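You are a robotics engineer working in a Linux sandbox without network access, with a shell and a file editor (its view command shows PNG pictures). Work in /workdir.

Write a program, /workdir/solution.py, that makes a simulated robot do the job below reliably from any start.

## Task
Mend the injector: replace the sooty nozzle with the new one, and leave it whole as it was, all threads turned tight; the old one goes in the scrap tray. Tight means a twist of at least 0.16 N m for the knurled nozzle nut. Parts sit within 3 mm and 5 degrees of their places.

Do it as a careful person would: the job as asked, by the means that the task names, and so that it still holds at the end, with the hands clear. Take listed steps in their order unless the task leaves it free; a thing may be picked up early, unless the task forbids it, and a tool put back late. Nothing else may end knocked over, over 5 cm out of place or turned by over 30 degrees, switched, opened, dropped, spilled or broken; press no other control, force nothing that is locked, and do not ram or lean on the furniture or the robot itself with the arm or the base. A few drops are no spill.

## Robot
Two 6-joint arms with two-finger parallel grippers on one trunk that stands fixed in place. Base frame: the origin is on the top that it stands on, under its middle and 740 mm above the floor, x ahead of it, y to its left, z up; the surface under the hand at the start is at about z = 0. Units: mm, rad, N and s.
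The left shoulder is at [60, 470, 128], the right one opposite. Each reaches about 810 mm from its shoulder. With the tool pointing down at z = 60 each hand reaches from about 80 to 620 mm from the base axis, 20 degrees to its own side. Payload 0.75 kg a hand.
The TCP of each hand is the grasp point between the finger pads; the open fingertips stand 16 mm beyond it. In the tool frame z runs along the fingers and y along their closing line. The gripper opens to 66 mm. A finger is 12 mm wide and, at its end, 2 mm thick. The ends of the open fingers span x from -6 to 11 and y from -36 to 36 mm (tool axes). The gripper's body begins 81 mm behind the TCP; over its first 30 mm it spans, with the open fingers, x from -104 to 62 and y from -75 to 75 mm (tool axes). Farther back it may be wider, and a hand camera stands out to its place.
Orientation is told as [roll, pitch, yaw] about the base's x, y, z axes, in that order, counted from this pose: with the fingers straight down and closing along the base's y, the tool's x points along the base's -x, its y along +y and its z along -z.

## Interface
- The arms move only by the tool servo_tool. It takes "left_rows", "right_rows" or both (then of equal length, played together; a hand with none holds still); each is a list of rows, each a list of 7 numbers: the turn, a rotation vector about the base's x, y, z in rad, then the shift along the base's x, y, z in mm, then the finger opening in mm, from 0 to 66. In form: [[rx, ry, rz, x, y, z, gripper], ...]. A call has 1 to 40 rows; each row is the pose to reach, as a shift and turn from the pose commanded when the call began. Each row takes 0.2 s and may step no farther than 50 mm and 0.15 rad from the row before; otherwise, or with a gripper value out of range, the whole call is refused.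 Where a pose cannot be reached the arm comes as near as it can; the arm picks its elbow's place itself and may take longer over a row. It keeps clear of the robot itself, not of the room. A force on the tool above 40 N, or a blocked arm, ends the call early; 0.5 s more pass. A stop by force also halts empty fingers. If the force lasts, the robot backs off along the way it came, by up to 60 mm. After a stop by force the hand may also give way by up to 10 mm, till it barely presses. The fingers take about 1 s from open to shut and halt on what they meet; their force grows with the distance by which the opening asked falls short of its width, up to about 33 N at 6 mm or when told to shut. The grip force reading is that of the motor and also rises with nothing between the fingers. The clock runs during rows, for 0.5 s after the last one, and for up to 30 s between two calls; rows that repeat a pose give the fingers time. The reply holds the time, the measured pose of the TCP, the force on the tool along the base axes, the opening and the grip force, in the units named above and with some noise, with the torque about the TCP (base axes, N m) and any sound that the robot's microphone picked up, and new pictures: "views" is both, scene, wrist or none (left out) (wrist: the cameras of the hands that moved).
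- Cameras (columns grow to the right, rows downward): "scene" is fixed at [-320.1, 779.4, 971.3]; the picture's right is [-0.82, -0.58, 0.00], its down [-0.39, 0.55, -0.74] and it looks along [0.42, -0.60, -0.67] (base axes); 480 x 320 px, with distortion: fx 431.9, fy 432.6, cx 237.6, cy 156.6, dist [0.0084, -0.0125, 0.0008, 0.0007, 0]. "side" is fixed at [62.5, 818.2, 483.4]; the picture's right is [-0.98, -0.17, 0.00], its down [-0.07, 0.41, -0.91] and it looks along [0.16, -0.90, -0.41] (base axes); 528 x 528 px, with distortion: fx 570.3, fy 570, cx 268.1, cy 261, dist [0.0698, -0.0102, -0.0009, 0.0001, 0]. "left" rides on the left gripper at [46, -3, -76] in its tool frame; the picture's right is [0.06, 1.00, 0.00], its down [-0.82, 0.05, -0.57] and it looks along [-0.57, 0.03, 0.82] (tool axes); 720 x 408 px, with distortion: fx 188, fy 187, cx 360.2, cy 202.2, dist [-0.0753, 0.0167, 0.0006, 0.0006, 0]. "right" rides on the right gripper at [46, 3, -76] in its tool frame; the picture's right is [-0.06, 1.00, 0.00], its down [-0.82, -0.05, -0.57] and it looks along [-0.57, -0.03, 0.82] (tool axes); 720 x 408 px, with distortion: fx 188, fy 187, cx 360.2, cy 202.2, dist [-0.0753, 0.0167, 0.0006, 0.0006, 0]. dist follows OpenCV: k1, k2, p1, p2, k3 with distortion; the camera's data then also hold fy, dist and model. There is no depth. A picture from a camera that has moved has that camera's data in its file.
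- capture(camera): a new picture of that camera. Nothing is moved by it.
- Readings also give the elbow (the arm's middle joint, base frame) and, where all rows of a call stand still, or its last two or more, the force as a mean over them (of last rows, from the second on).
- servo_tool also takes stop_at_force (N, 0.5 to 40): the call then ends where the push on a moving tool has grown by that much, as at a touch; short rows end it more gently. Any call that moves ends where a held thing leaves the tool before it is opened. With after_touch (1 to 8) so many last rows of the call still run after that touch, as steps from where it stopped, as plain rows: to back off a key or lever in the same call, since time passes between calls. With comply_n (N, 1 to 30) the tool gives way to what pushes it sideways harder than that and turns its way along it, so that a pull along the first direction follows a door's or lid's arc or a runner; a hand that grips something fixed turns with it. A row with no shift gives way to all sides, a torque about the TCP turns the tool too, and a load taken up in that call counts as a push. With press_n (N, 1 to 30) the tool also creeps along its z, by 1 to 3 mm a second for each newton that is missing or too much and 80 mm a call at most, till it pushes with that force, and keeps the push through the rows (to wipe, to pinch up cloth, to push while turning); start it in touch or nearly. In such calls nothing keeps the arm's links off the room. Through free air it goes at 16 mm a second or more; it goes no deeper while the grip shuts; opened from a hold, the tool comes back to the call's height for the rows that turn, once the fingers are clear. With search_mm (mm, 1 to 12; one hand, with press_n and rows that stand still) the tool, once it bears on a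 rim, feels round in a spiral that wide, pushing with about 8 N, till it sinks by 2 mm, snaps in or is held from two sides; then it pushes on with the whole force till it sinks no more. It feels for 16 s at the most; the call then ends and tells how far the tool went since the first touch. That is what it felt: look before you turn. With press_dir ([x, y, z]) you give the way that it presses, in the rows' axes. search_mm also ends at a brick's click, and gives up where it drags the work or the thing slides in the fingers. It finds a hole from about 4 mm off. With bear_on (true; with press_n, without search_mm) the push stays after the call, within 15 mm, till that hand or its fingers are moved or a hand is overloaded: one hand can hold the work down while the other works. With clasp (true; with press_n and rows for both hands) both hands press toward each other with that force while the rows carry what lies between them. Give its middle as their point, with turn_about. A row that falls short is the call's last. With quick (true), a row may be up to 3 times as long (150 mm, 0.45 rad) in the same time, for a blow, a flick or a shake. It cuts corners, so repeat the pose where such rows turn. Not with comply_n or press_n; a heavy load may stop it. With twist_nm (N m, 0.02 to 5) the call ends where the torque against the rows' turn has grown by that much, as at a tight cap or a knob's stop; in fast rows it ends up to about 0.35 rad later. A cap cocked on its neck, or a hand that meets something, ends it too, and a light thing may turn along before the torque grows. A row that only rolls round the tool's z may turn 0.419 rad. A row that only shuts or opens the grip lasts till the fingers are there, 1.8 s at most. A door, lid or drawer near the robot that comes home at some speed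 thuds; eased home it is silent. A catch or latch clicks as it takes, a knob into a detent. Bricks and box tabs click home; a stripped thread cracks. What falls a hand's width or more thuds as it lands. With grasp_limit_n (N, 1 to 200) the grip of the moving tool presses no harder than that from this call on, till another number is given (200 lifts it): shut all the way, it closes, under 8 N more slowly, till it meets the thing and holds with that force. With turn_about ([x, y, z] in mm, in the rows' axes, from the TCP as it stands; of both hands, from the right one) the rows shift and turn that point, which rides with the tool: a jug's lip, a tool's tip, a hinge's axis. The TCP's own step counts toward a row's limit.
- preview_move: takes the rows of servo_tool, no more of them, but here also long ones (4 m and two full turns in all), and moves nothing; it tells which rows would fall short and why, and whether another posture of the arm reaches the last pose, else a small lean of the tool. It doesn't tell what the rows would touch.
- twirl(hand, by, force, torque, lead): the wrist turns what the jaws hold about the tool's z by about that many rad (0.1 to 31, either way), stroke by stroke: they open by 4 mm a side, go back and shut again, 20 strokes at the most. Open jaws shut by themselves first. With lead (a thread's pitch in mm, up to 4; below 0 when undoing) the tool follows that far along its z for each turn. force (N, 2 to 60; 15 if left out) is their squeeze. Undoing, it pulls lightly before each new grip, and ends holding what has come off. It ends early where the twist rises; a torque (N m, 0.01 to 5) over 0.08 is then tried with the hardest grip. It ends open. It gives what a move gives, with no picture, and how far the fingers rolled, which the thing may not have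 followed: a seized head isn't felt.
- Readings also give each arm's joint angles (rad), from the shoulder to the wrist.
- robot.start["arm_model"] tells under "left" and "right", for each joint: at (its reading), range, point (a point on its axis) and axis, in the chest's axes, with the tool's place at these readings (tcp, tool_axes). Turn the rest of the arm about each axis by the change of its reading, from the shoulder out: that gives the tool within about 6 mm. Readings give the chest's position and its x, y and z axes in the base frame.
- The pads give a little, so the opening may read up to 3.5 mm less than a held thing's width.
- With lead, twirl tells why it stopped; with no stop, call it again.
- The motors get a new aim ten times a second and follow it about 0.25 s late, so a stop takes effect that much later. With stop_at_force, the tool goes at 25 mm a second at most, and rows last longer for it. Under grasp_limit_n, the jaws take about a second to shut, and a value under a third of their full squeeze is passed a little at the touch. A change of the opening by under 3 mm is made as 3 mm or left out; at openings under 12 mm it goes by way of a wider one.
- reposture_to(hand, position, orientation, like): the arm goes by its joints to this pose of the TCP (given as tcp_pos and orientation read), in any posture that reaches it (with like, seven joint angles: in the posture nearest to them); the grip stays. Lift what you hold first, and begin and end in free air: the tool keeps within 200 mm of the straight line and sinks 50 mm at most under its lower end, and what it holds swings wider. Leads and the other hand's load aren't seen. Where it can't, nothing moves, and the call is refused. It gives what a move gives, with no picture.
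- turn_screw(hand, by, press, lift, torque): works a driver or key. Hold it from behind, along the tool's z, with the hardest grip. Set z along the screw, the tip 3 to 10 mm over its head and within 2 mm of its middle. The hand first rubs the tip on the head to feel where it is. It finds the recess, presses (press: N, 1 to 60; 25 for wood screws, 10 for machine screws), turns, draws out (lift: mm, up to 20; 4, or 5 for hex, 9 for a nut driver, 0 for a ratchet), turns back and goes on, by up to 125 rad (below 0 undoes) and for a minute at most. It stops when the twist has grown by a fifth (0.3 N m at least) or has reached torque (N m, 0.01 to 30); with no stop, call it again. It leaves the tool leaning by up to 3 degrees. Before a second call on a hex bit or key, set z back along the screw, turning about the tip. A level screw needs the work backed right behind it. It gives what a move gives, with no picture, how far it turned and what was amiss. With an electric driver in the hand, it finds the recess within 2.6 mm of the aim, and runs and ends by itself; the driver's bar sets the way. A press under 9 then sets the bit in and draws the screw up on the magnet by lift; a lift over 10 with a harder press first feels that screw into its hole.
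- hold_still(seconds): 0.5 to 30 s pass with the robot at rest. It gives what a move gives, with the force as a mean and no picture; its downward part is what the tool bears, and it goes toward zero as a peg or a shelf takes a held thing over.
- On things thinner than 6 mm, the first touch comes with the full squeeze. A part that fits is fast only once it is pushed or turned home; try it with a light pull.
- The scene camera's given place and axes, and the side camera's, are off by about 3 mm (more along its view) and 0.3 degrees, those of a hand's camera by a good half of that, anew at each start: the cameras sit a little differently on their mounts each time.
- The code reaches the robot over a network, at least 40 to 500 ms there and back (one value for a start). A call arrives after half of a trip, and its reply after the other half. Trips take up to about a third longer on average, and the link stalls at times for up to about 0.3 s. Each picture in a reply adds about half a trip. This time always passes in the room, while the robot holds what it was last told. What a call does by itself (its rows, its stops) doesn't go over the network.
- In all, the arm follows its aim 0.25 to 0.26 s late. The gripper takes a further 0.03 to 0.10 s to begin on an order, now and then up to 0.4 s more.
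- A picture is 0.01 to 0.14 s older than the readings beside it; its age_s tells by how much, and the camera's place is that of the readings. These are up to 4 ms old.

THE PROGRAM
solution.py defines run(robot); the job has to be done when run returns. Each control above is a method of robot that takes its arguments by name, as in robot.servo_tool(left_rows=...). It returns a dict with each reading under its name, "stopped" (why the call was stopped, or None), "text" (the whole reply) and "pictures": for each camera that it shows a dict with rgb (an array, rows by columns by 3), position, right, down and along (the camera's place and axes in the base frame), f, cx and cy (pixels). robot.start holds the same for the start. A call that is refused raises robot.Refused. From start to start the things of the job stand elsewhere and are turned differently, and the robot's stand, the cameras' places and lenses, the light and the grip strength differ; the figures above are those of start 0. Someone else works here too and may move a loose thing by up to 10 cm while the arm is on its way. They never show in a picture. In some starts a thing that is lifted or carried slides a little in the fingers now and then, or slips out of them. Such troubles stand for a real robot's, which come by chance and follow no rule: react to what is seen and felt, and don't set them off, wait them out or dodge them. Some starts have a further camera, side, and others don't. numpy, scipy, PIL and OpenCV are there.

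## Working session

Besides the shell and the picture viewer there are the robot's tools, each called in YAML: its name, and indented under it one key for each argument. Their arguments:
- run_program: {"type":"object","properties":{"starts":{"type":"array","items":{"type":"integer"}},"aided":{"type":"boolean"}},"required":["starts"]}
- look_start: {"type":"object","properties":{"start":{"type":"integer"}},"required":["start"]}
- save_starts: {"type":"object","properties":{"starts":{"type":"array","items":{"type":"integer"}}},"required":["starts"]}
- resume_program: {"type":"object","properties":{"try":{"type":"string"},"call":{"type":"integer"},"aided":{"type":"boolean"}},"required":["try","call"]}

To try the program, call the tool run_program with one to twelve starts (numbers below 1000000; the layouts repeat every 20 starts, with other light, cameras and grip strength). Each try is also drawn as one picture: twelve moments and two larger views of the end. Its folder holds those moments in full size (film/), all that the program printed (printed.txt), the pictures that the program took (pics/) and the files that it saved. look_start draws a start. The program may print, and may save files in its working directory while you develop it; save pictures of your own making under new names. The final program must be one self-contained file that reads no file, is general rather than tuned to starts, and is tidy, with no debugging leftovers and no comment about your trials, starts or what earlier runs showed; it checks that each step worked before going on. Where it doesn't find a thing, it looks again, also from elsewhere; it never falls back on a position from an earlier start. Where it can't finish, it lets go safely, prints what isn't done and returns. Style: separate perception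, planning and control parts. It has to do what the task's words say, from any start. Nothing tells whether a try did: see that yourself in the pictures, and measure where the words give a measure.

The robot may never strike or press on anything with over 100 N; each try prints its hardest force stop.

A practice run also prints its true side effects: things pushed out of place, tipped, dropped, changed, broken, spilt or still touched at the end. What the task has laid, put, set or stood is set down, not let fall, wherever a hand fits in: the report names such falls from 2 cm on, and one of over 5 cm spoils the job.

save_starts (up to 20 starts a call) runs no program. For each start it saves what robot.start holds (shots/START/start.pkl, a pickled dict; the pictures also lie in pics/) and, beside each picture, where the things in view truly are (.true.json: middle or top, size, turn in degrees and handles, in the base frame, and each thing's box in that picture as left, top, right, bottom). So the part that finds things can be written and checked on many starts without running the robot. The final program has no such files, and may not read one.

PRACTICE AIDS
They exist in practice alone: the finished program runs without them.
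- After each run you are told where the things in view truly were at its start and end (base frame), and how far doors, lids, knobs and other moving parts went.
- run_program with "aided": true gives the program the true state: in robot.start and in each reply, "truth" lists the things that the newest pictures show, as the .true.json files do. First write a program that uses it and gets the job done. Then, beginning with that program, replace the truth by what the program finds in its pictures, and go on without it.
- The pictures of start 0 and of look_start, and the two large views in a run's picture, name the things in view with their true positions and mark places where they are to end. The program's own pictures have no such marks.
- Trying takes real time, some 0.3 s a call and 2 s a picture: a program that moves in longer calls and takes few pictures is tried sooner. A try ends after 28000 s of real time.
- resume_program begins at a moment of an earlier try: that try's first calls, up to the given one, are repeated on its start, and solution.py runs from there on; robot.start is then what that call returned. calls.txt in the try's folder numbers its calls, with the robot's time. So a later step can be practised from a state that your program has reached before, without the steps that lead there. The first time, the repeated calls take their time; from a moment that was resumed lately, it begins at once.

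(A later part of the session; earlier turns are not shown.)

```bash
cd /workdir && ls -la . src dev && cat mk.sh && cat src/00_head.py src/10_shapes.py
```

```text
.:
total 96
drwxr-xr-x 10 agent agent  4096 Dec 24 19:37 .
drwxr-xr-x 22 root  root   4096 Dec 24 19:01 ..
drwxr-xr-x  2 agent agent  4096 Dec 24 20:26 __pycache__
drwxr-xr-x  2 agent agent  4096 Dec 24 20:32 dev
-rwxr-xr-x  1 agent agent   203 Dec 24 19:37 mk.sh
drwxr-xr-x  2 agent agent  4096 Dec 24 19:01 pics
drwxr-xr-x 31 agent agent  4096 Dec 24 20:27 runs
drwxr-xr-x 22 agent agent  4096 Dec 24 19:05 shots
-rw-r--r--  1 agent agent   556 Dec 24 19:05 show.py
-rw-r--r--  1 agent agent 41737 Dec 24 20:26 solution.py
drwxr-xr-x  2 agent agent  4096 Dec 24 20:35 src
drwxr-xr-x  3 agent agent  4096 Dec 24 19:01 start0
drwxr-xr-x  2 agent agent  4096 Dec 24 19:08 v

dev:
total 131292
drwxr-xr-x  2 agent agent      4096 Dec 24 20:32 .
drwxr-xr-x 10 agent agent      4096 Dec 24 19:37 ..
-rw-r--r--  1 agent agent       637 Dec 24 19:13 an1.py
-rw-r--r--  1 agent agent       644 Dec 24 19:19 an2.py
-rw-r--r--  1 agent agent      1525 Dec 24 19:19 an3.py
-rw-r--r--  1 agent agent      1100 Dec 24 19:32 an4.py
-rw-r--r--  1 agent agent       671 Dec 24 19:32 an5.py
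-rw-r--r--  1 agent agent       780 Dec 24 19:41 an6.py
-rw-r--r--  1 agent agent      2063 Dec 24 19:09 base.py
-rw-r--r--  1 agent agent      2197 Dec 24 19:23 bundle.py
-rw-r--r--  1 agent agent 134264633 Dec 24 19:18 cal1.pkl
-rw-r--r--  1 agent agent      6892 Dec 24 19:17 cal1.py
-rw-r--r--  1 agent agent      3962 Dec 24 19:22 cal2.pkl
-rw-r--r--  1 agent agent      1821 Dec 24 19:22 cal2.py
-rw-r--r--  1 agent agent      1777 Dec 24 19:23 cal3.py
-rw-r--r--  1 agent agent      1726 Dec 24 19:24 cal4.py
-rw-r--r--  1 agent agent       960 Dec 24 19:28 cal5.pkl
-rw-r--r--  1 agent agent      1881 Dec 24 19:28 cal5.py
-rw-r--r--  1 agent agent      3183 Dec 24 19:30 cal6.py
-rw-r--r--  1 agent agent      1293 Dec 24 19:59 cal7.py
-rw-r--r--  1 agent agent      1722 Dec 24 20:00 cal8.py
-rw-r--r--  1 agent agent      1108 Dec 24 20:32 cal9.py
-rw-r--r--  1 agent agent       577 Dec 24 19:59 crop.py
-rw-r--r--  1 agent agent       917 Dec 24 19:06 e1.py
-rw-r--r--  1 agent agent      1168 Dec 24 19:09 e2.py
-rw-r--r--  1 agent agent       808 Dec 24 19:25 e3.py
-rw-r--r--  1 agent agent      1201 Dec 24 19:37 e4.py
-rw-r--r--  1 agent agent      1166 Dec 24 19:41 e5.py
-rw-r--r--  1 agent agent      3726 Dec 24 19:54 e6.py
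-rw-r--r--  1 agent agent      4500 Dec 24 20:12 e7.py
-rw-r--r--  1 agent agent      1390 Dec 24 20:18 e8.py
-rw-r--r--  1 agent agent       955 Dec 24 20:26 e9.py
-rw-r--r--  1 agent agent      1306 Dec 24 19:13 kin.py
-rw-r--r--  1 agent agent      1067 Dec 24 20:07 lay.py
-rw-r--r--  1 agent agent      1364 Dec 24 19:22 lib.py
-rw-r--r--  1 agent agent       787 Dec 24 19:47 look.py
-rw-r--r--  1 agent agent       464 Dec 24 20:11 ov.py
-rw-r--r--  1 agent agent      1574 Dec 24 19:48 rec.py
-rw-r--r--  1 agent agent      1000 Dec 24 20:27 sv.py
-rw-r--r--  1 agent agent       726 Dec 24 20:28 t1.py
-rw-r--r--  1 agent agent      1378 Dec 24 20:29 t2.py
-rw-r--r--  1 agent agent      3752 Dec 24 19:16 vis0.py

src:
total 84
drwxr-xr-x  2 agent agent  4096 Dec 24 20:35 .
drwxr-xr-x 10 agent agent  4096 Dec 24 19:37 ..
-rw-r--r--  1 agent agent  2790 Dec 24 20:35 00_head.py
-rw-r--r--  1 agent agent  9837 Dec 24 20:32 10_shapes.py
-rw-r--r--  1 agent agent 10027 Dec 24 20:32 20_view.py
-rw-r--r--  1 agent agent  4281 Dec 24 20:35 30_things.py
-rw-r--r--  1 agent agent  6643 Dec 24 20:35 40_survey.py
-rw-r--r--  1 agent agent  3221 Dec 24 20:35 50_chain.py
-rw-r--r--  1 agent agent  8335 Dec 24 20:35 60_plan.py
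-rw-r--r--  1 agent agent 14750 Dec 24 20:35 70_arm.py
#!/bin/bash
# usage: mk.sh [dev/experiment.py]
if [ -n "$1" ]; then cat src/*.py dev/rec.py "$1" > solution.py; else cat src/*.py > solution.py; fi
python3 -m py_compile solution.py && wc -l solution.py
"""Replace the sooty nozzle of the injector with the new one.

The program has three parts. Perception fits outline models of the vise, the
parts and the fingers to the pictures. Planning picks hands, places and paths.
Control moves the soft arms and carries out and checks each step.
Units are mm, rad, N and s; poses are given in the base frame.
"""
import copy

import cv2
import numpy as np
from scipy.spatial.transform import Rotation


# --------------------------------------------------------------------------
# Geometry
# --------------------------------------------------------------------------

UP = np.array([0.0, 0.0, 1.0])
TOOL_DOWN = np.diag([-1.0, 1.0, -1.0])
LEVER = np.array([200.0, 200.0, 200.0, 1.0, 1.0, 1.0])  # weighs a turn against a shift


def unit(v):
    return v / np.maximum(np.linalg.norm(v, axis=-1, keepdims=True), 1e-12)


def turn(rotvec):
    return Rotation.from_rotvec(np.array(rotvec, float)).as_matrix()


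def rotvec(matrix):
    return Rotation.from_matrix(matrix).as_rotvec()


def turn_between(a, b):
    """The smallest turn that takes the direction a to the direction b."""
    axis = np.cross(a, b)
    if np.linalg.norm(axis) < 1e-9 and np.dot(a, b) < 0:
        return turn(np.pi * unit(np.cross(a, np.eye(3)[np.argmin(np.abs(a))])))
    return turn(unit(axis) * np.arctan2(np.linalg.norm(axis), np.dot(a, b)))


def angle_between(a, b):
    return float(np.arctan2(np.linalg.norm(np.cross(a, b)), np.dot(a, b)))


def wrap(angle):
    return (angle + np.pi) % (2 * np.pi) - np.pi


def skew(v):
    return np.array([[0, -v[2], v[1]], [v[2], 0, -v[0]], [-v[1], v[0], 0.0]])


def spread(tilt, shift):
    """Covariance of a small motion (turn, shift) from its standard deviations."""
    return np.diag(np.r_[np.ones(3) * tilt, np.ones(3) * shift] ** 2)


class Pose:
    """A rigid placement: axes R (as columns) and origin p."""

    def __init__(self, R=None, p=(0, 0, 0)):
        self.R = np.eye(3) if R is None else np.array(R, float)
        self.p = np.array(p, float)

    def __matmul__(self, other):
        return Pose(self.R @ other.R, self.apply(other.p))

    @property
    def axis(self):
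        return self.R[:, 2]

    def apply(self, points):
        return np.asarray(points, float) @ self.R.T + self.p

    def local(self, points):
        return (np.asarray(points, float) - self.p) @ self.R

    def inverse(self):
        return Pose(self.R.T, -self.p @ self.R)

    def nudged(self, motion):
        """Turned about its origin by motion[:3] and shifted by motion[3:]."""
        return Pose(turn(motion[:3]) @ self.R, self.p + motion[3:])

    def shifted(self, shift):
        return Pose(self.R, self.p + shift)

    def motion_to(self, other):
        return np.r_[rotvec(other.R @ self.R.T), other.p - self.p]


# --------------------------------------------------------------------------
# Perception: shapes and their outlines
# --------------------------------------------------------------------------

# A cue mixes red, green and blue so that a shape is higher than what is behind it.
ANY = (0.0, 0.0, 0.0)
BLUE = (-1.0, 0.0, 1.0)
DARK = (-0.3, -0.5, -0.7)
BRIGHT = (0.9, 0.2, 0.0)
COPPER = (1.1, -1.2, -0.3)
GLINT = (0.0, 0.3, 0.9)


class Outline:
    """Points on a contour, with tangent, outward normal, cue, weight and an outward offset in pixels."""

    FIELDS = ("points", "tangents", "normals", "offsets", "cues", "weights")

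    def __init__(self, points, tangents, normals, offsets=0.0, cues=ANY, weights=1.0):
        count = len(points)
        self.points = np.reshape(points, (count, 3))
        self.tangents = np.broadcast_to(tangents, (count, 3))
        self.normals = np.broadcast_to(normals, (count, 3))
        self.offsets = np.broadcast_to(offsets, count)
        self.cues = np.broadcast_to(cues, (count, 3))
        self.weights = np.broadcast_to(weights, count)

    def __len__(self):
        return len(self.points)

    def __getitem__(self, keep):
        return Outline(*(getattr(self, name)[keep] for name in self.FIELDS))

    @classmethod
    def join(cls, pieces):
        pieces = [cls(np.zeros((0, 3)), UP, UP)] + list(pieces)
        return cls(*(np.concatenate([getattr(piece, name) for piece in pieces]) for name in cls.FIELDS))

    def styled(self, cues, weights):
        return Outline(self.points, self.tangents, self.normals, self.offsets, cues, weights)

    def placed(self, pose):
        return Outline(pose.apply(self.points), self.tangents @ pose.R.T, self.normals @ pose.R.T,
                       self.offsets, self.cues, self.weights)


def midpoints(count):
    return (np.arange(count) + 0.5) / count


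class Box:
    """An upright box with rounded edges."""

    def __init__(self, low, high, cue=ANY, weight=1.0, spacing=5.0, rounding=1.0):
        self.low, self.high = np.array(low, float), np.array(high, float)
        self.cue, self.weight, self.spacing, self.rounding = cue, weight, spacing, rounding

    def outline(self, eye):
        low, high = self.low + self.rounding, self.high - self.rounding
        pieces = []
        for a, b, c in ((0, 1, 2), (1, 2, 0), (2, 0, 1)):
            along = low[a] + (high[a] - low[a]) * (0.03 + 0.94 * midpoints(int((high[a] - low[a]) / self.spacing) + 1))
            for sign_b, sign_c in ((-1, -1), (-1, 1), (1, -1), (1, 1)):
                corner = np.where([sign_b > 0, sign_c > 0], high[[b, c]], low[[b, c]])
                sight = corner - eye[[b, c]]
                normal = unit(np.array([-sight[1], sight[0]]))
                if normal[0] * sign_b * normal[1] * sign_c > 0:
                    normal *= np.sign(normal[0] * sign_b)
                    points, normals = np.zeros((len(along), 3)), np.zeros(3)
                    points[:, a], points[:, [b, c]] = along, corner + self.rounding * normal
                    normals[[b, c]] = normal
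                    pieces.append(Outline(points, np.eye(3)[a], normals))
        return Outline.join(pieces)

    def hides(self, eye, points, margin):
        """Whether the box, grown sideways by the margin, lies between the eye and each point."""
        grow = np.array([margin, margin, min(margin, 0)])
        rays = points - eye + 1e-9
        ends = np.stack([(self.low - grow - eye) / rays, (self.high + grow - eye) / rays])
        enter, leave = ends.min(0).max(1), ends.max(0).min(1)
        return (enter < leave) & (enter < 1) & (leave > 0)


class Lathe:
    """A solid of revolution round z; its profile of (height, radius) runs from foot to top.

    Creases are the indices of profile corners whose rims show inside the silhouette.
    """

    def __init__(self, profile, cue=ANY, weight=1.0, spacing=2.5, creases=(), centre=(0, 0)):
        self.profile = np.array(profile, float)
        self.cue, self.weight, self.spacing, self.creases = cue, weight, spacing, creases
        self.centre = np.r_[centre, 0.0]
        steps = np.diff(self.profile, axis=0)
        self.slopes = np.r_[-np.pi / 2, np.arctan2(-steps[:, 1], steps[:, 0]), np.pi / 2]

    def outline(self, eye):
        eye = eye - self.centre
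        reach, bearing = max(np.hypot(*eye[:2]), 1e-6), np.arctan2(eye[1], eye[0])
        pieces = []
        for i, (height, radius) in enumerate(self.profile):
            pieces.append(self._rim(i, height, radius, reach, bearing, eye[2]))
            if i + 1 < len(self.profile):
                pieces += self._flanks(i, reach, bearing, eye[2])
        outline = Outline.join(pieces)
        outline.points += self.centre
        return outline

    def _rim(self, i, height, radius, reach, bearing, eye_height):
        offsets = (midpoints(max(8, int(2 * np.pi * radius / self.spacing))) - 0.5) * 2 * np.pi
        below, above = (np.cos(slope) * (reach * np.cos(offsets) - radius) + np.sin(slope) * (eye_height - height) > 0
                       for slope in self.slopes[i:i + 2])
        shown = (below != above) & (self.slopes[i] < self.slopes[i + 1])
        if i in self.creases:
            shown |= below & above
        angles = bearing + offsets[shown]
        radial = np.c_[np.cos(angles), np.sin(angles), 0 * angles]
        slope = self.slopes[i:i + 2].mean()
        return Outline(radial * radius + UP * height, np.cross(UP, radial), radial * np.cos(slope) + UP * np.sin(slope))

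    def _flanks(self, i, reach, bearing, eye_height):
        (z0, r0), (z1, r1), slope = self.profile[i], self.profile[i + 1], self.slopes[i + 1]
        cosine = (r0 + np.tan(slope) * (z0 - eye_height)) / reach
        if z1 - z0 < 1.5 or abs(cosine) > 0.98:
            return []
        pieces = []
        for angle in bearing + np.arccos(cosine) * np.array([-1, 1]):
            radial = np.array([np.cos(angle), np.sin(angle), 0])
            foot, top = radial * r0 + UP * z0, radial * r1 + UP * z1
            seen = np.linalg.norm(np.cross(top - foot, unit(
                np.array([reach * np.cos(bearing), reach * np.sin(bearing), eye_height]) - foot)))
            along = midpoints(int(seen / self.spacing) + 1)[:, None]
            pieces.append(Outline(foot + along * (top - foot), unit(top - foot),
                                  radial * np.cos(slope) + UP * np.sin(slope)))
        return pieces

    def hides(self, eye, points, margin):
        """Whether the solid, grown sideways by the margin, lies between the eye and each point."""
        heights, radii = self.profile.T
        start, rays = eye - self.centre, points - eye + 1e-9
        flat = (rays[:, :2] ** 2).sum(1)
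        nearest = -(rays[:, :2] @ start[:2]) / flat
        half = np.sqrt(np.maximum(nearest ** 2 - (start[:2] @ start[:2] - (radii.max() + margin) ** 2) / flat, 0))
        caps = (heights[[0, -1], None] + np.array([[0.2], [-0.2]]) - start[2]) / rays[:, 2]
        enter = np.maximum(np.maximum(nearest - half, caps.min(0)), 0)
        leave = np.minimum(np.minimum(nearest + half, caps.max(0)), 1)
        hidden = enter < leave
        along = enter[hidden, None] + (leave - enter)[hidden, None] * midpoints(24)
        probes = start + along[..., None] * rays[hidden, None]
        inside = np.hypot(probes[..., 0], probes[..., 1]) < np.interp(probes[..., 2], heights, radii) + margin
        hidden[hidden] = inside.any(1)
        return hidden


class Ring:
    """A thin bright line round z, where a chamfer or a groove catches the light."""

    def __init__(self, height, radius, weight=1.0, spacing=1.5):
        self.height, self.radius = height, radius
        self.cue, self.weight, self.spacing = GLINT, weight, spacing

    def outline(self, eye):
        angles = np.arctan2(eye[1], eye[0]) + (midpoints(int(2.6 * self.radius / self.spacing)) - 0.5) * 2.6
        radial = np.c_[np.cos(angles), np.sin(angles), 0 * angles]
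        points = radial * self.radius + UP * self.height
        return Outline.join(Outline(points, np.cross(UP, radial), side * (radial - UP), 1.1) for side in (-1, 1))

    def hides(self, eye, points, margin):
        return np.zeros(len(points), bool)


class Wire:
    """A chain of straight edges, each with a direction that points out of the body."""

    def __init__(self, corners, normals, cue=ANY, weight=1.0, spacing=2.0):
        self.corners, self.normals = np.array(corners, float), np.array(normals, float)
        self.cue, self.weight, self.spacing = cue, weight, spacing

    def outline(self, eye):
        pieces = []
        for start, end, normal in zip(self.corners, self.corners[1:], self.normals):
            along = 0.1 + 0.8 * midpoints(int(np.linalg.norm(end - start) / self.spacing) + 3)[:, None]
            pieces.append(Outline(start + along * (end - start), unit(end - start), normal))
        return Outline.join(pieces)

    def hides(self, eye, points, margin):
        return np.zeros(len(points), bool)


class Model:
    """Shapes that move as one. Shapes without weight only hide the others."""

    def __init__(self, *shapes):
        self.shapes = shapes

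    def __add__(self, other):
        return Model(*self.shapes, *other.shapes)

    def outline(self, eye):
        outline = Outline.join(shape.outline(eye).styled(shape.cue, shape.weight)
                               for shape in self.shapes if shape.weight > 0)
        short = outline.points + unit(eye - outline.points) * 0.8
        hidden = np.zeros(len(outline), bool)
        for shape in self.shapes:
            margin = -0.3 if shape.weight > 0 else 0.5
            hidden |= shape.hides(eye, short, margin)
        return outline[~hidden]

    def hides(self, eye, points, margin):
        return np.any([shape.hides(eye, points, margin) for shape in self.shapes], axis=0)
```

```bash
cd /workdir && cat src/20_view.py src/30_things.py
```

```text
# --------------------------------------------------------------------------
# Perception: pictures and the fitting of models
# --------------------------------------------------------------------------

TABLE_COLOUR = np.array([0.75, 0.56, 0.42], np.float32)
WORK_AREA = np.array([[x, y, 0.0] for x in range(40, 441, 10) for y in range(-340, 341, 10)])
EDGE_CONTRAST = 0.04


def sample(image, pixels, mode=cv2.INTER_LINEAR):
    """The image's values at an array of pixels of shape (rows, columns, 2)."""
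    return cv2.remap(image, np.ascontiguousarray(pixels, np.float32), None, mode, borderMode=cv2.BORDER_REPLICATE)


class View:
    """A picture with its camera's pose, its colours balanced on the table."""

    def __init__(self, picture, pose=None):
        self.rgb = np.asarray(picture["rgb"])
        self.focal = np.array([picture["f"], picture.get("fy", picture["f"])], float)
        self.centre = np.array([picture["cx"], picture["cy"]], float)
        self.dist = np.array(picture.get("dist", np.zeros(5)), float)
        self.pose = pose or self.given_pose(picture)
        self.free = np.ones(self.rgb.shape[:2], np.uint8)
        self.blockers = []
        self.image = self.rgb.astype(np.float32) * (TABLE_COLOUR / self._table_colour())
        self._slopes = {}

    @staticmethod
    def given_pose(picture):
        axes = np.array([picture["right"], picture["down"], picture["along"]], float).T
        return Pose(Rotation.from_matrix(axes).as_matrix(), picture["position"])

    def _table_colour(self):
        pixels = self.project(WORK_AREA[self.sees(WORK_AREA)]).round().astype(int)
        colours = self.rgb[pixels[:, 1], pixels[:, 0]].astype(np.float32) + 1
        red, green, blue = colours.T
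        wooden = (red > 1.12 * blue) & (red < 1.75 * green) & (green > blue) & (red > 0.5 * np.percentile(np.r_[red, 0], 75))
        if wooden.sum() < 20:
            return TABLE_COLOUR * max(float(np.percentile(self.rgb, 75)), 20.0) * 1.5
        return np.median(colours[wooden], axis=0)

    def project(self, points):
        local = self.pose.local(points)
        flat = np.clip(local[..., :2] / np.maximum(local[..., 2:], 1e-3), -4, 4)
        x, y = flat[..., 0], flat[..., 1]
        k1, k2, p1, p2, k3 = self.dist
        r2 = x * x + y * y
        gain = 1 + r2 * (k1 + r2 * (k2 + r2 * k3))
        bent = np.stack([x * gain + 2 * p1 * x * y + p2 * (r2 + 2 * x * x),
                         y * gain + p1 * (r2 + 2 * y * y) + 2 * p2 * x * y], -1)
        return bent * self.focal + self.centre

    def rays(self, pixels):
        matrix = np.array([[self.focal[0], 0, self.centre[0]], [0, self.focal[1], self.centre[1]], [0, 0, 1]])
        flat = cv2.undistortPoints(np.reshape(pixels, (-1, 1, 2)).astype(float), matrix, self.dist)[:, 0]
        return unit(np.c_[flat, np.ones(len(flat))] @ self.pose.R.T)

    def on_level(self, pixels, height):
        """Where the rays of these pixels meet the level plane at this height."""
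        rays = self.rays(pixels)
        return self.pose.p + rays * ((height - self.pose.p[2]) / np.minimum(rays[:, 2], -1e-3))[:, None]

    def sees(self, points):
        """Whether each point lies in the picture and is hidden by nothing known."""
        local, pixels = self.pose.local(points), self.project(points).round().astype(int)
        seen = np.hypot(local[:, 0], local[:, 1]) < 1.2 * local[:, 2] * np.hypot(*(self.centre / self.focal))
        seen &= (pixels >= 3).all(1) & (pixels < np.array(self.free.shape[::-1]) - 3).all(1)
        seen[seen] = self.free[pixels[seen, 1], pixels[seen, 0]] > 0
        for model, pose in self.blockers:
            seen &= ~model.hides(pose.local(self.pose.p), pose.local(points), 1.0)
        return seen

    def slopes(self, blur):
        """The blurred image's slopes along the columns and the rows."""
        if blur not in self._slopes:
            smooth = cv2.GaussianBlur(self.image, (0, 0), blur)
            gain = np.hypot(blur, 1) / 2
            self._slopes[blur] = [cv2.Sobel(smooth, -1, dx, 1 - dx, ksize=1, scale=gain) for dx in (1, 0)]
        return self._slopes[blur]


def respond(slopes, cues):
    """The edge strength of colour slopes (..., points, 3) for each point's cue."""
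    return np.where(cues.any(-1), (slopes * cues).sum(-1), 0.7 * np.linalg.norm(slopes, axis=-1))


class Trace:
    """A model's visible outline in a view, and how it moves there with the model."""

    def __init__(self, view, model, pose):
        outline = model.outline(pose.local(view.pose.p)).placed(pose)
        self.view, self.outline = view, outline[view.sees(outline.points)]
        points = self.outline.points
        self.pixels = view.project(points)
        by_shift = np.stack([view.project(points + 0.05 * e) - self.pixels for e in np.eye(3)], -1) / 0.05
        self.motion = np.concatenate([np.cross((points - pose.p)[:, None], by_shift), by_shift], -1)
        tangents = unit(np.einsum("nij,nj->ni", by_shift, self.outline.tangents))
        normals = np.c_[tangents[:, 1], -tangents[:, 0]]
        outward = np.einsum("ni,nij,nj->n", normals, by_shift, self.outline.normals)
        self.normals = normals * np.where(outward < 0, -1, 1)[:, None]
        self.pixels += self.normals * self.outline.offsets[:, None]
        self.across = np.einsum("ni,nij->nj", self.normals, self.motion)

    def scores(self, motions, blur):
        """How well the outline lies on edges after each of these small motions."""
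        pixels = self.pixels + (motions @ self.motion.reshape(-1, 6).T).reshape(len(motions), -1, 2)
        normals = self.normals.astype(np.float32)
        slopes = sum(sample(slope, pixels) * -normals[:, [i]] for i, slope in enumerate(self.view.slopes(blur)))
        strength = np.maximum(respond(slopes, self.outline.cues.astype(np.float32)), 0)
        return (strength / (strength + EDGE_CONTRAST)) @ self.outline.weights

    def edges(self, reach):
        """For each point, how far out the best edge within reach lies, and its strength."""
        steps = np.arange(-reach - 1, reach + 1.01, 0.5)
        line = self.pixels + steps[:, None, None] * self.normals
        sideways = self.normals[:, ::-1] * [1, -1]
        profile = sum(sample(self.view.image, line + k * sideways, cv2.INTER_CUBIC) for k in (-1, 0, 1)) / 3
        strength = respond(profile[:-2] - profile[2:], self.outline.cues)
        before, here, after = strength[:-2], strength[1:-1], strength[2:]
        peaks = np.where((here >= before) & (here >= after), np.maximum(here, 0), 0)
        best = (peaks * np.exp(-0.5 * (steps[2:-2, None] / reach) ** 2)).argmax(0), np.arange(len(self.pixels))
        bend = np.minimum(before[best] - 2 * here[best] + after[best], -1e-9)
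        return steps[2:-2][best[0]] + 0.25 * np.clip((before[best] - after[best]) / bend, -2, 2), peaks[best]


class Fit:
    """A model's fitted pose with its covariance, and the share of its outline that was found."""

    def __init__(self, pose, covariance, support=0.0, count=0, merit=-np.inf):
        self.pose, self.covariance = pose, covariance
        self.support, self.count, self.merit = support, count, merit


def refine(view, model, expected, covariance, pose=None, reaches=(3, 2, 2)):
    """Draw the model's outline onto the nearest edges, held to the expected pose by the covariance."""
    pose, stiffness = pose or expected, np.zeros((7, 7))
    stiffness[:6, :6], stiffness[6, 6] = np.linalg.inv(covariance), 1 / 0.15 ** 2
    for reach in reaches:
        trace = Trace(view, model, pose)
        if len(trace.pixels) < 6:
            return Fit(expected, covariance)
        offsets, strength = trace.edges(reach)
        clear = np.clip(strength / EDGE_CONTRAST - 0.25, 0, 1)
        # The last unknown is a swelling of the whole outline, as blur and glare make it.
        effect = np.c_[trace.across, np.ones(len(offsets))]
        so_far, step = np.r_[expected.motion_to(pose), 0], np.zeros(7)
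        for tolerance in np.geomspace(reach / 2, 0.5, 5):
            misses = offsets - effect @ step
            weights = trace.outline.weights * clear / (1 + (misses / tolerance) ** 2) ** 2 / 0.6 ** 2
            information = effect.T @ (effect * weights[:, None]) + stiffness
            step = np.linalg.solve(information, effect.T @ (weights * offsets) - stiffness @ so_far)
        pose = pose.nudged(step[:6])
    found = trace.outline.weights @ (clear * np.exp(-0.5 * ((offsets - effect @ step) / 0.6) ** 2))
    strain = (so_far + step) @ stiffness @ (so_far + step)
    return Fit(pose, np.linalg.inv(information)[:6, :6], found / trace.outline.weights.sum(), len(offsets),
               found - 0.5 * strain)


def search(view, model, expected, covariance, tries=3):
    """Find the model anywhere within the covariance: anneal random guesses, then refine the best."""
    random = np.random.default_rng(0)
    trace = Trace(view, model, expected)
    if len(trace.pixels) < 6:
        return Fit(expected, covariance)
    root = np.linalg.cholesky(covariance)
    # Guesses are drawn along the directions in which the outline moves most and least.
    _, pixels_per_sigma, modes = np.linalg.svd(trace.motion.reshape(-1, 6) @ root, full_matrices=False)
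    pixels_per_sigma /= np.sqrt(len(trace.pixels))
    to_motion = modes @ root.T
    fits = [refine(view, model, expected, covariance)]
    for _ in range(tries):
        guesses = random.normal(size=(1200 if pixels_per_sigma[0] > 3 else 300, 6)) * 1.2
        for blur, jitter in ((2.0, 2.0), (2.0, 1.4), (1.2, 1.0), (1.2, 0.7), (0.7, 0.5), (0.7, 0.0)):
            merits = trace.scores(guesses @ to_motion, blur) - 0.3 * (guesses ** 2).sum(1)
            best = guesses[np.argsort(-merits)[:30]]
            guesses = np.repeat(best, 10, axis=0)
            guesses += random.normal(size=guesses.shape) * np.minimum(jitter / (pixels_per_sigma + 1e-9), 0.5)
        fits.append(refine(view, model, expected, covariance, expected.nudged(best[0] @ to_motion)))
    return max(fits, key=lambda fit: fit.merit)


# --------------------------------------------------------------------------
# Perception: models of the things
# --------------------------------------------------------------------------

VISE_SIZE = (83.0, 115.0)
TRAY_SIZE = (130.0, 100.0)

# The vise's frame lies on the table under the injector, with x toward the fixed jaw.
VISE = Model(
    Box((-41.5, -57.5, 0), (41.5, 57.5, 9.85), BLUE),
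    Box((0.5, -29.7, 9.85), (24, 29.7, 41.6), weight=0),
    Box((-23.5, -29.7, 11.9), (1.2, 29.7, 41.6), DARK, 0.5),
    *(Lathe([(9.85, 6.27), (11.15, 6.27), (15.0, 5.0)], BRIGHT, spacing=3.5, centre=(x, y))
      for x in (-28.95, 28.95) for y in (-46, 46)),
    Box((10, -7, 48), (36, 7, 62), weight=0),
    Box((-29, -26, 24), (-21, -14, 36), weight=0),
    Box((-29, 14, 24), (-21, 26, 36), weight=0),
    Lathe([(41.6, 12.8), (68.6, 12.8), (70, 10.7)], DARK, 0.3))
STACK = Model(
    Lathe([(73.5, 14.22), (107, 14.22), (119, 13), (121, 11)], ANY, 0.3),
    Lathe([(120.9, 10.44), (132.5, 10.44), (133, 9.94)], COPPER, 1.5),
    Lathe([(133, 4.86), (142.6, 4.86), (147.6, 0.73)], DARK, 1.5, 1.5))
TRAY = Model(Box((-65, -50, 0), (65, 50, 25), weight=0))
TRAY_FLOOR = 4.0
THREAD_PITCH, THREAD_TURNS = 1.5, 4
THREAD_LENGTH = THREAD_PITCH * THREAD_TURNS


class Part:
    """A round part of the injector. Its frame lies in the middle of its foot.

    Its foot is at the seat's height in the whole injector, and clear of all
    below it at the entry's. It is gripped at the grip height, where it has the
    given width, and lies at pad_x along the tool's x.
    """

    def __init__(self, name, model, radius, height, seat, entry, grip_height, width, pad_x):
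        self.name, self.model, self.radius, self.height = name, model, radius, height
        self.seat, self.entry = seat, entry
        self.grip_height, self.width, self.pad_x = grip_height, width, pad_x
        self.pose = None


def make_parts():
    spacer = Model(Lathe([(0, 9.4), (9.8, 9.4)], ANY, 1.0, 2.0, creases=(0, 1)),
                   Lathe([(9.8, 2.3), (16.2, 2.3), (16.8, 1.5)], ANY, 0.5, 1.2, creases=(0,)))
    sooty = Model(Lathe([(0, 9.25), (21.6, 9.25), (21.61, 4.6), (48.8, 4.6), (53.5, 0.5)], DARK, 1.0, 1.5))
    shiny = Model(Lathe([(0, 9.4), (21.6, 9.4)], ANY, 0.4, 1.5),
                  Lathe([(21.61, 4.6), (49.7, 4.6), (53.7, 0.5)], ANY, 0.7, 1.5, creases=(1,)),
                  Ring(21.5, 9.2), Ring(12.5, 9.25, 0.6))
    nut = Model(Lathe([(0, 13.5), (1.2, 14.4), (34, 14.4), (35, 13.5), (45.1, 13.5), (48, 11.44), (48.001, 5.45)],
                      ANY, 1.0, 2.0, creases=(4, 5, 6)))
    sleeve = Model(Lathe([(0, 10.44), (11.5, 10.44), (12, 9.94), (12.001, 5.6)], ANY, 1.0, 1.5, creases=(2, 3)))
    return (Part("spacer", spacer, 9.5, 17, 84, 98, 7, 19, 2.5),
            Part("sooty nozzle", sooty, 9.5, 54, 94, 111, 31, 9, 2.0),
            Part("new nozzle", shiny, 9.5, 54, 94, 111, 31, 9, 2.0),
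            Part("nut", nut, 14.5, 48, 73, 157, 23, 29, 0.0),
            Part("sleeve", sleeve, 10.5, 12, 121, 157, 7.5, 21, 2.5))


# A finger's contour in the tool frame, with y counted outward from its pad.
FINGER = np.array([(16.73, 23.91, -32.58), (7.82, 0.08, 16.75), (-2.36, -0.06, 16.12), (-26.06, 6.5, -48.04)])
FINGER_SHADOW = np.array([(18.5, 110, -36), (18.5, 20, -34), *FINGER[1:3], (-33, 4, -68), (-20, 110, -75)])


def at_opening(corners, gap, side):
    return (corners + [0, gap / 2, 0]) * [1, side, 1]


def fingers(gap):
    return Model(*(Wire(at_opening(FINGER, gap, side), [(1, 0, 0), (0, -side, 0), (0, -side, 0)], DARK)
                   for side in (-1, 1)))


def mask_fingers(view, tool, gap):
    """Mark the part of a hand camera's picture that the gripper fills."""
    height, width = view.free.shape
    for side in (-1, 1):
        corners = at_opening(FINGER_SHADOW, gap, side)
        border = np.concatenate([np.linspace(a, b, 12) for a, b in zip(corners[:4], corners[1:5])])
        pixels = view.project(tool.apply(border))
        edge = width * (side > 0)
        polygon = np.r_[pixels, [(pixels[-1, 0], height), (edge, height), (edge, pixels[0, 1])]]
        cv2.fillPoly(view.free, [polygon.round().astype(np.int32)], 0)
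    view.free[int(0.92 * height):] = 0
    view.free = cv2.erode(view.free, np.ones((5, 5), np.uint8))
```

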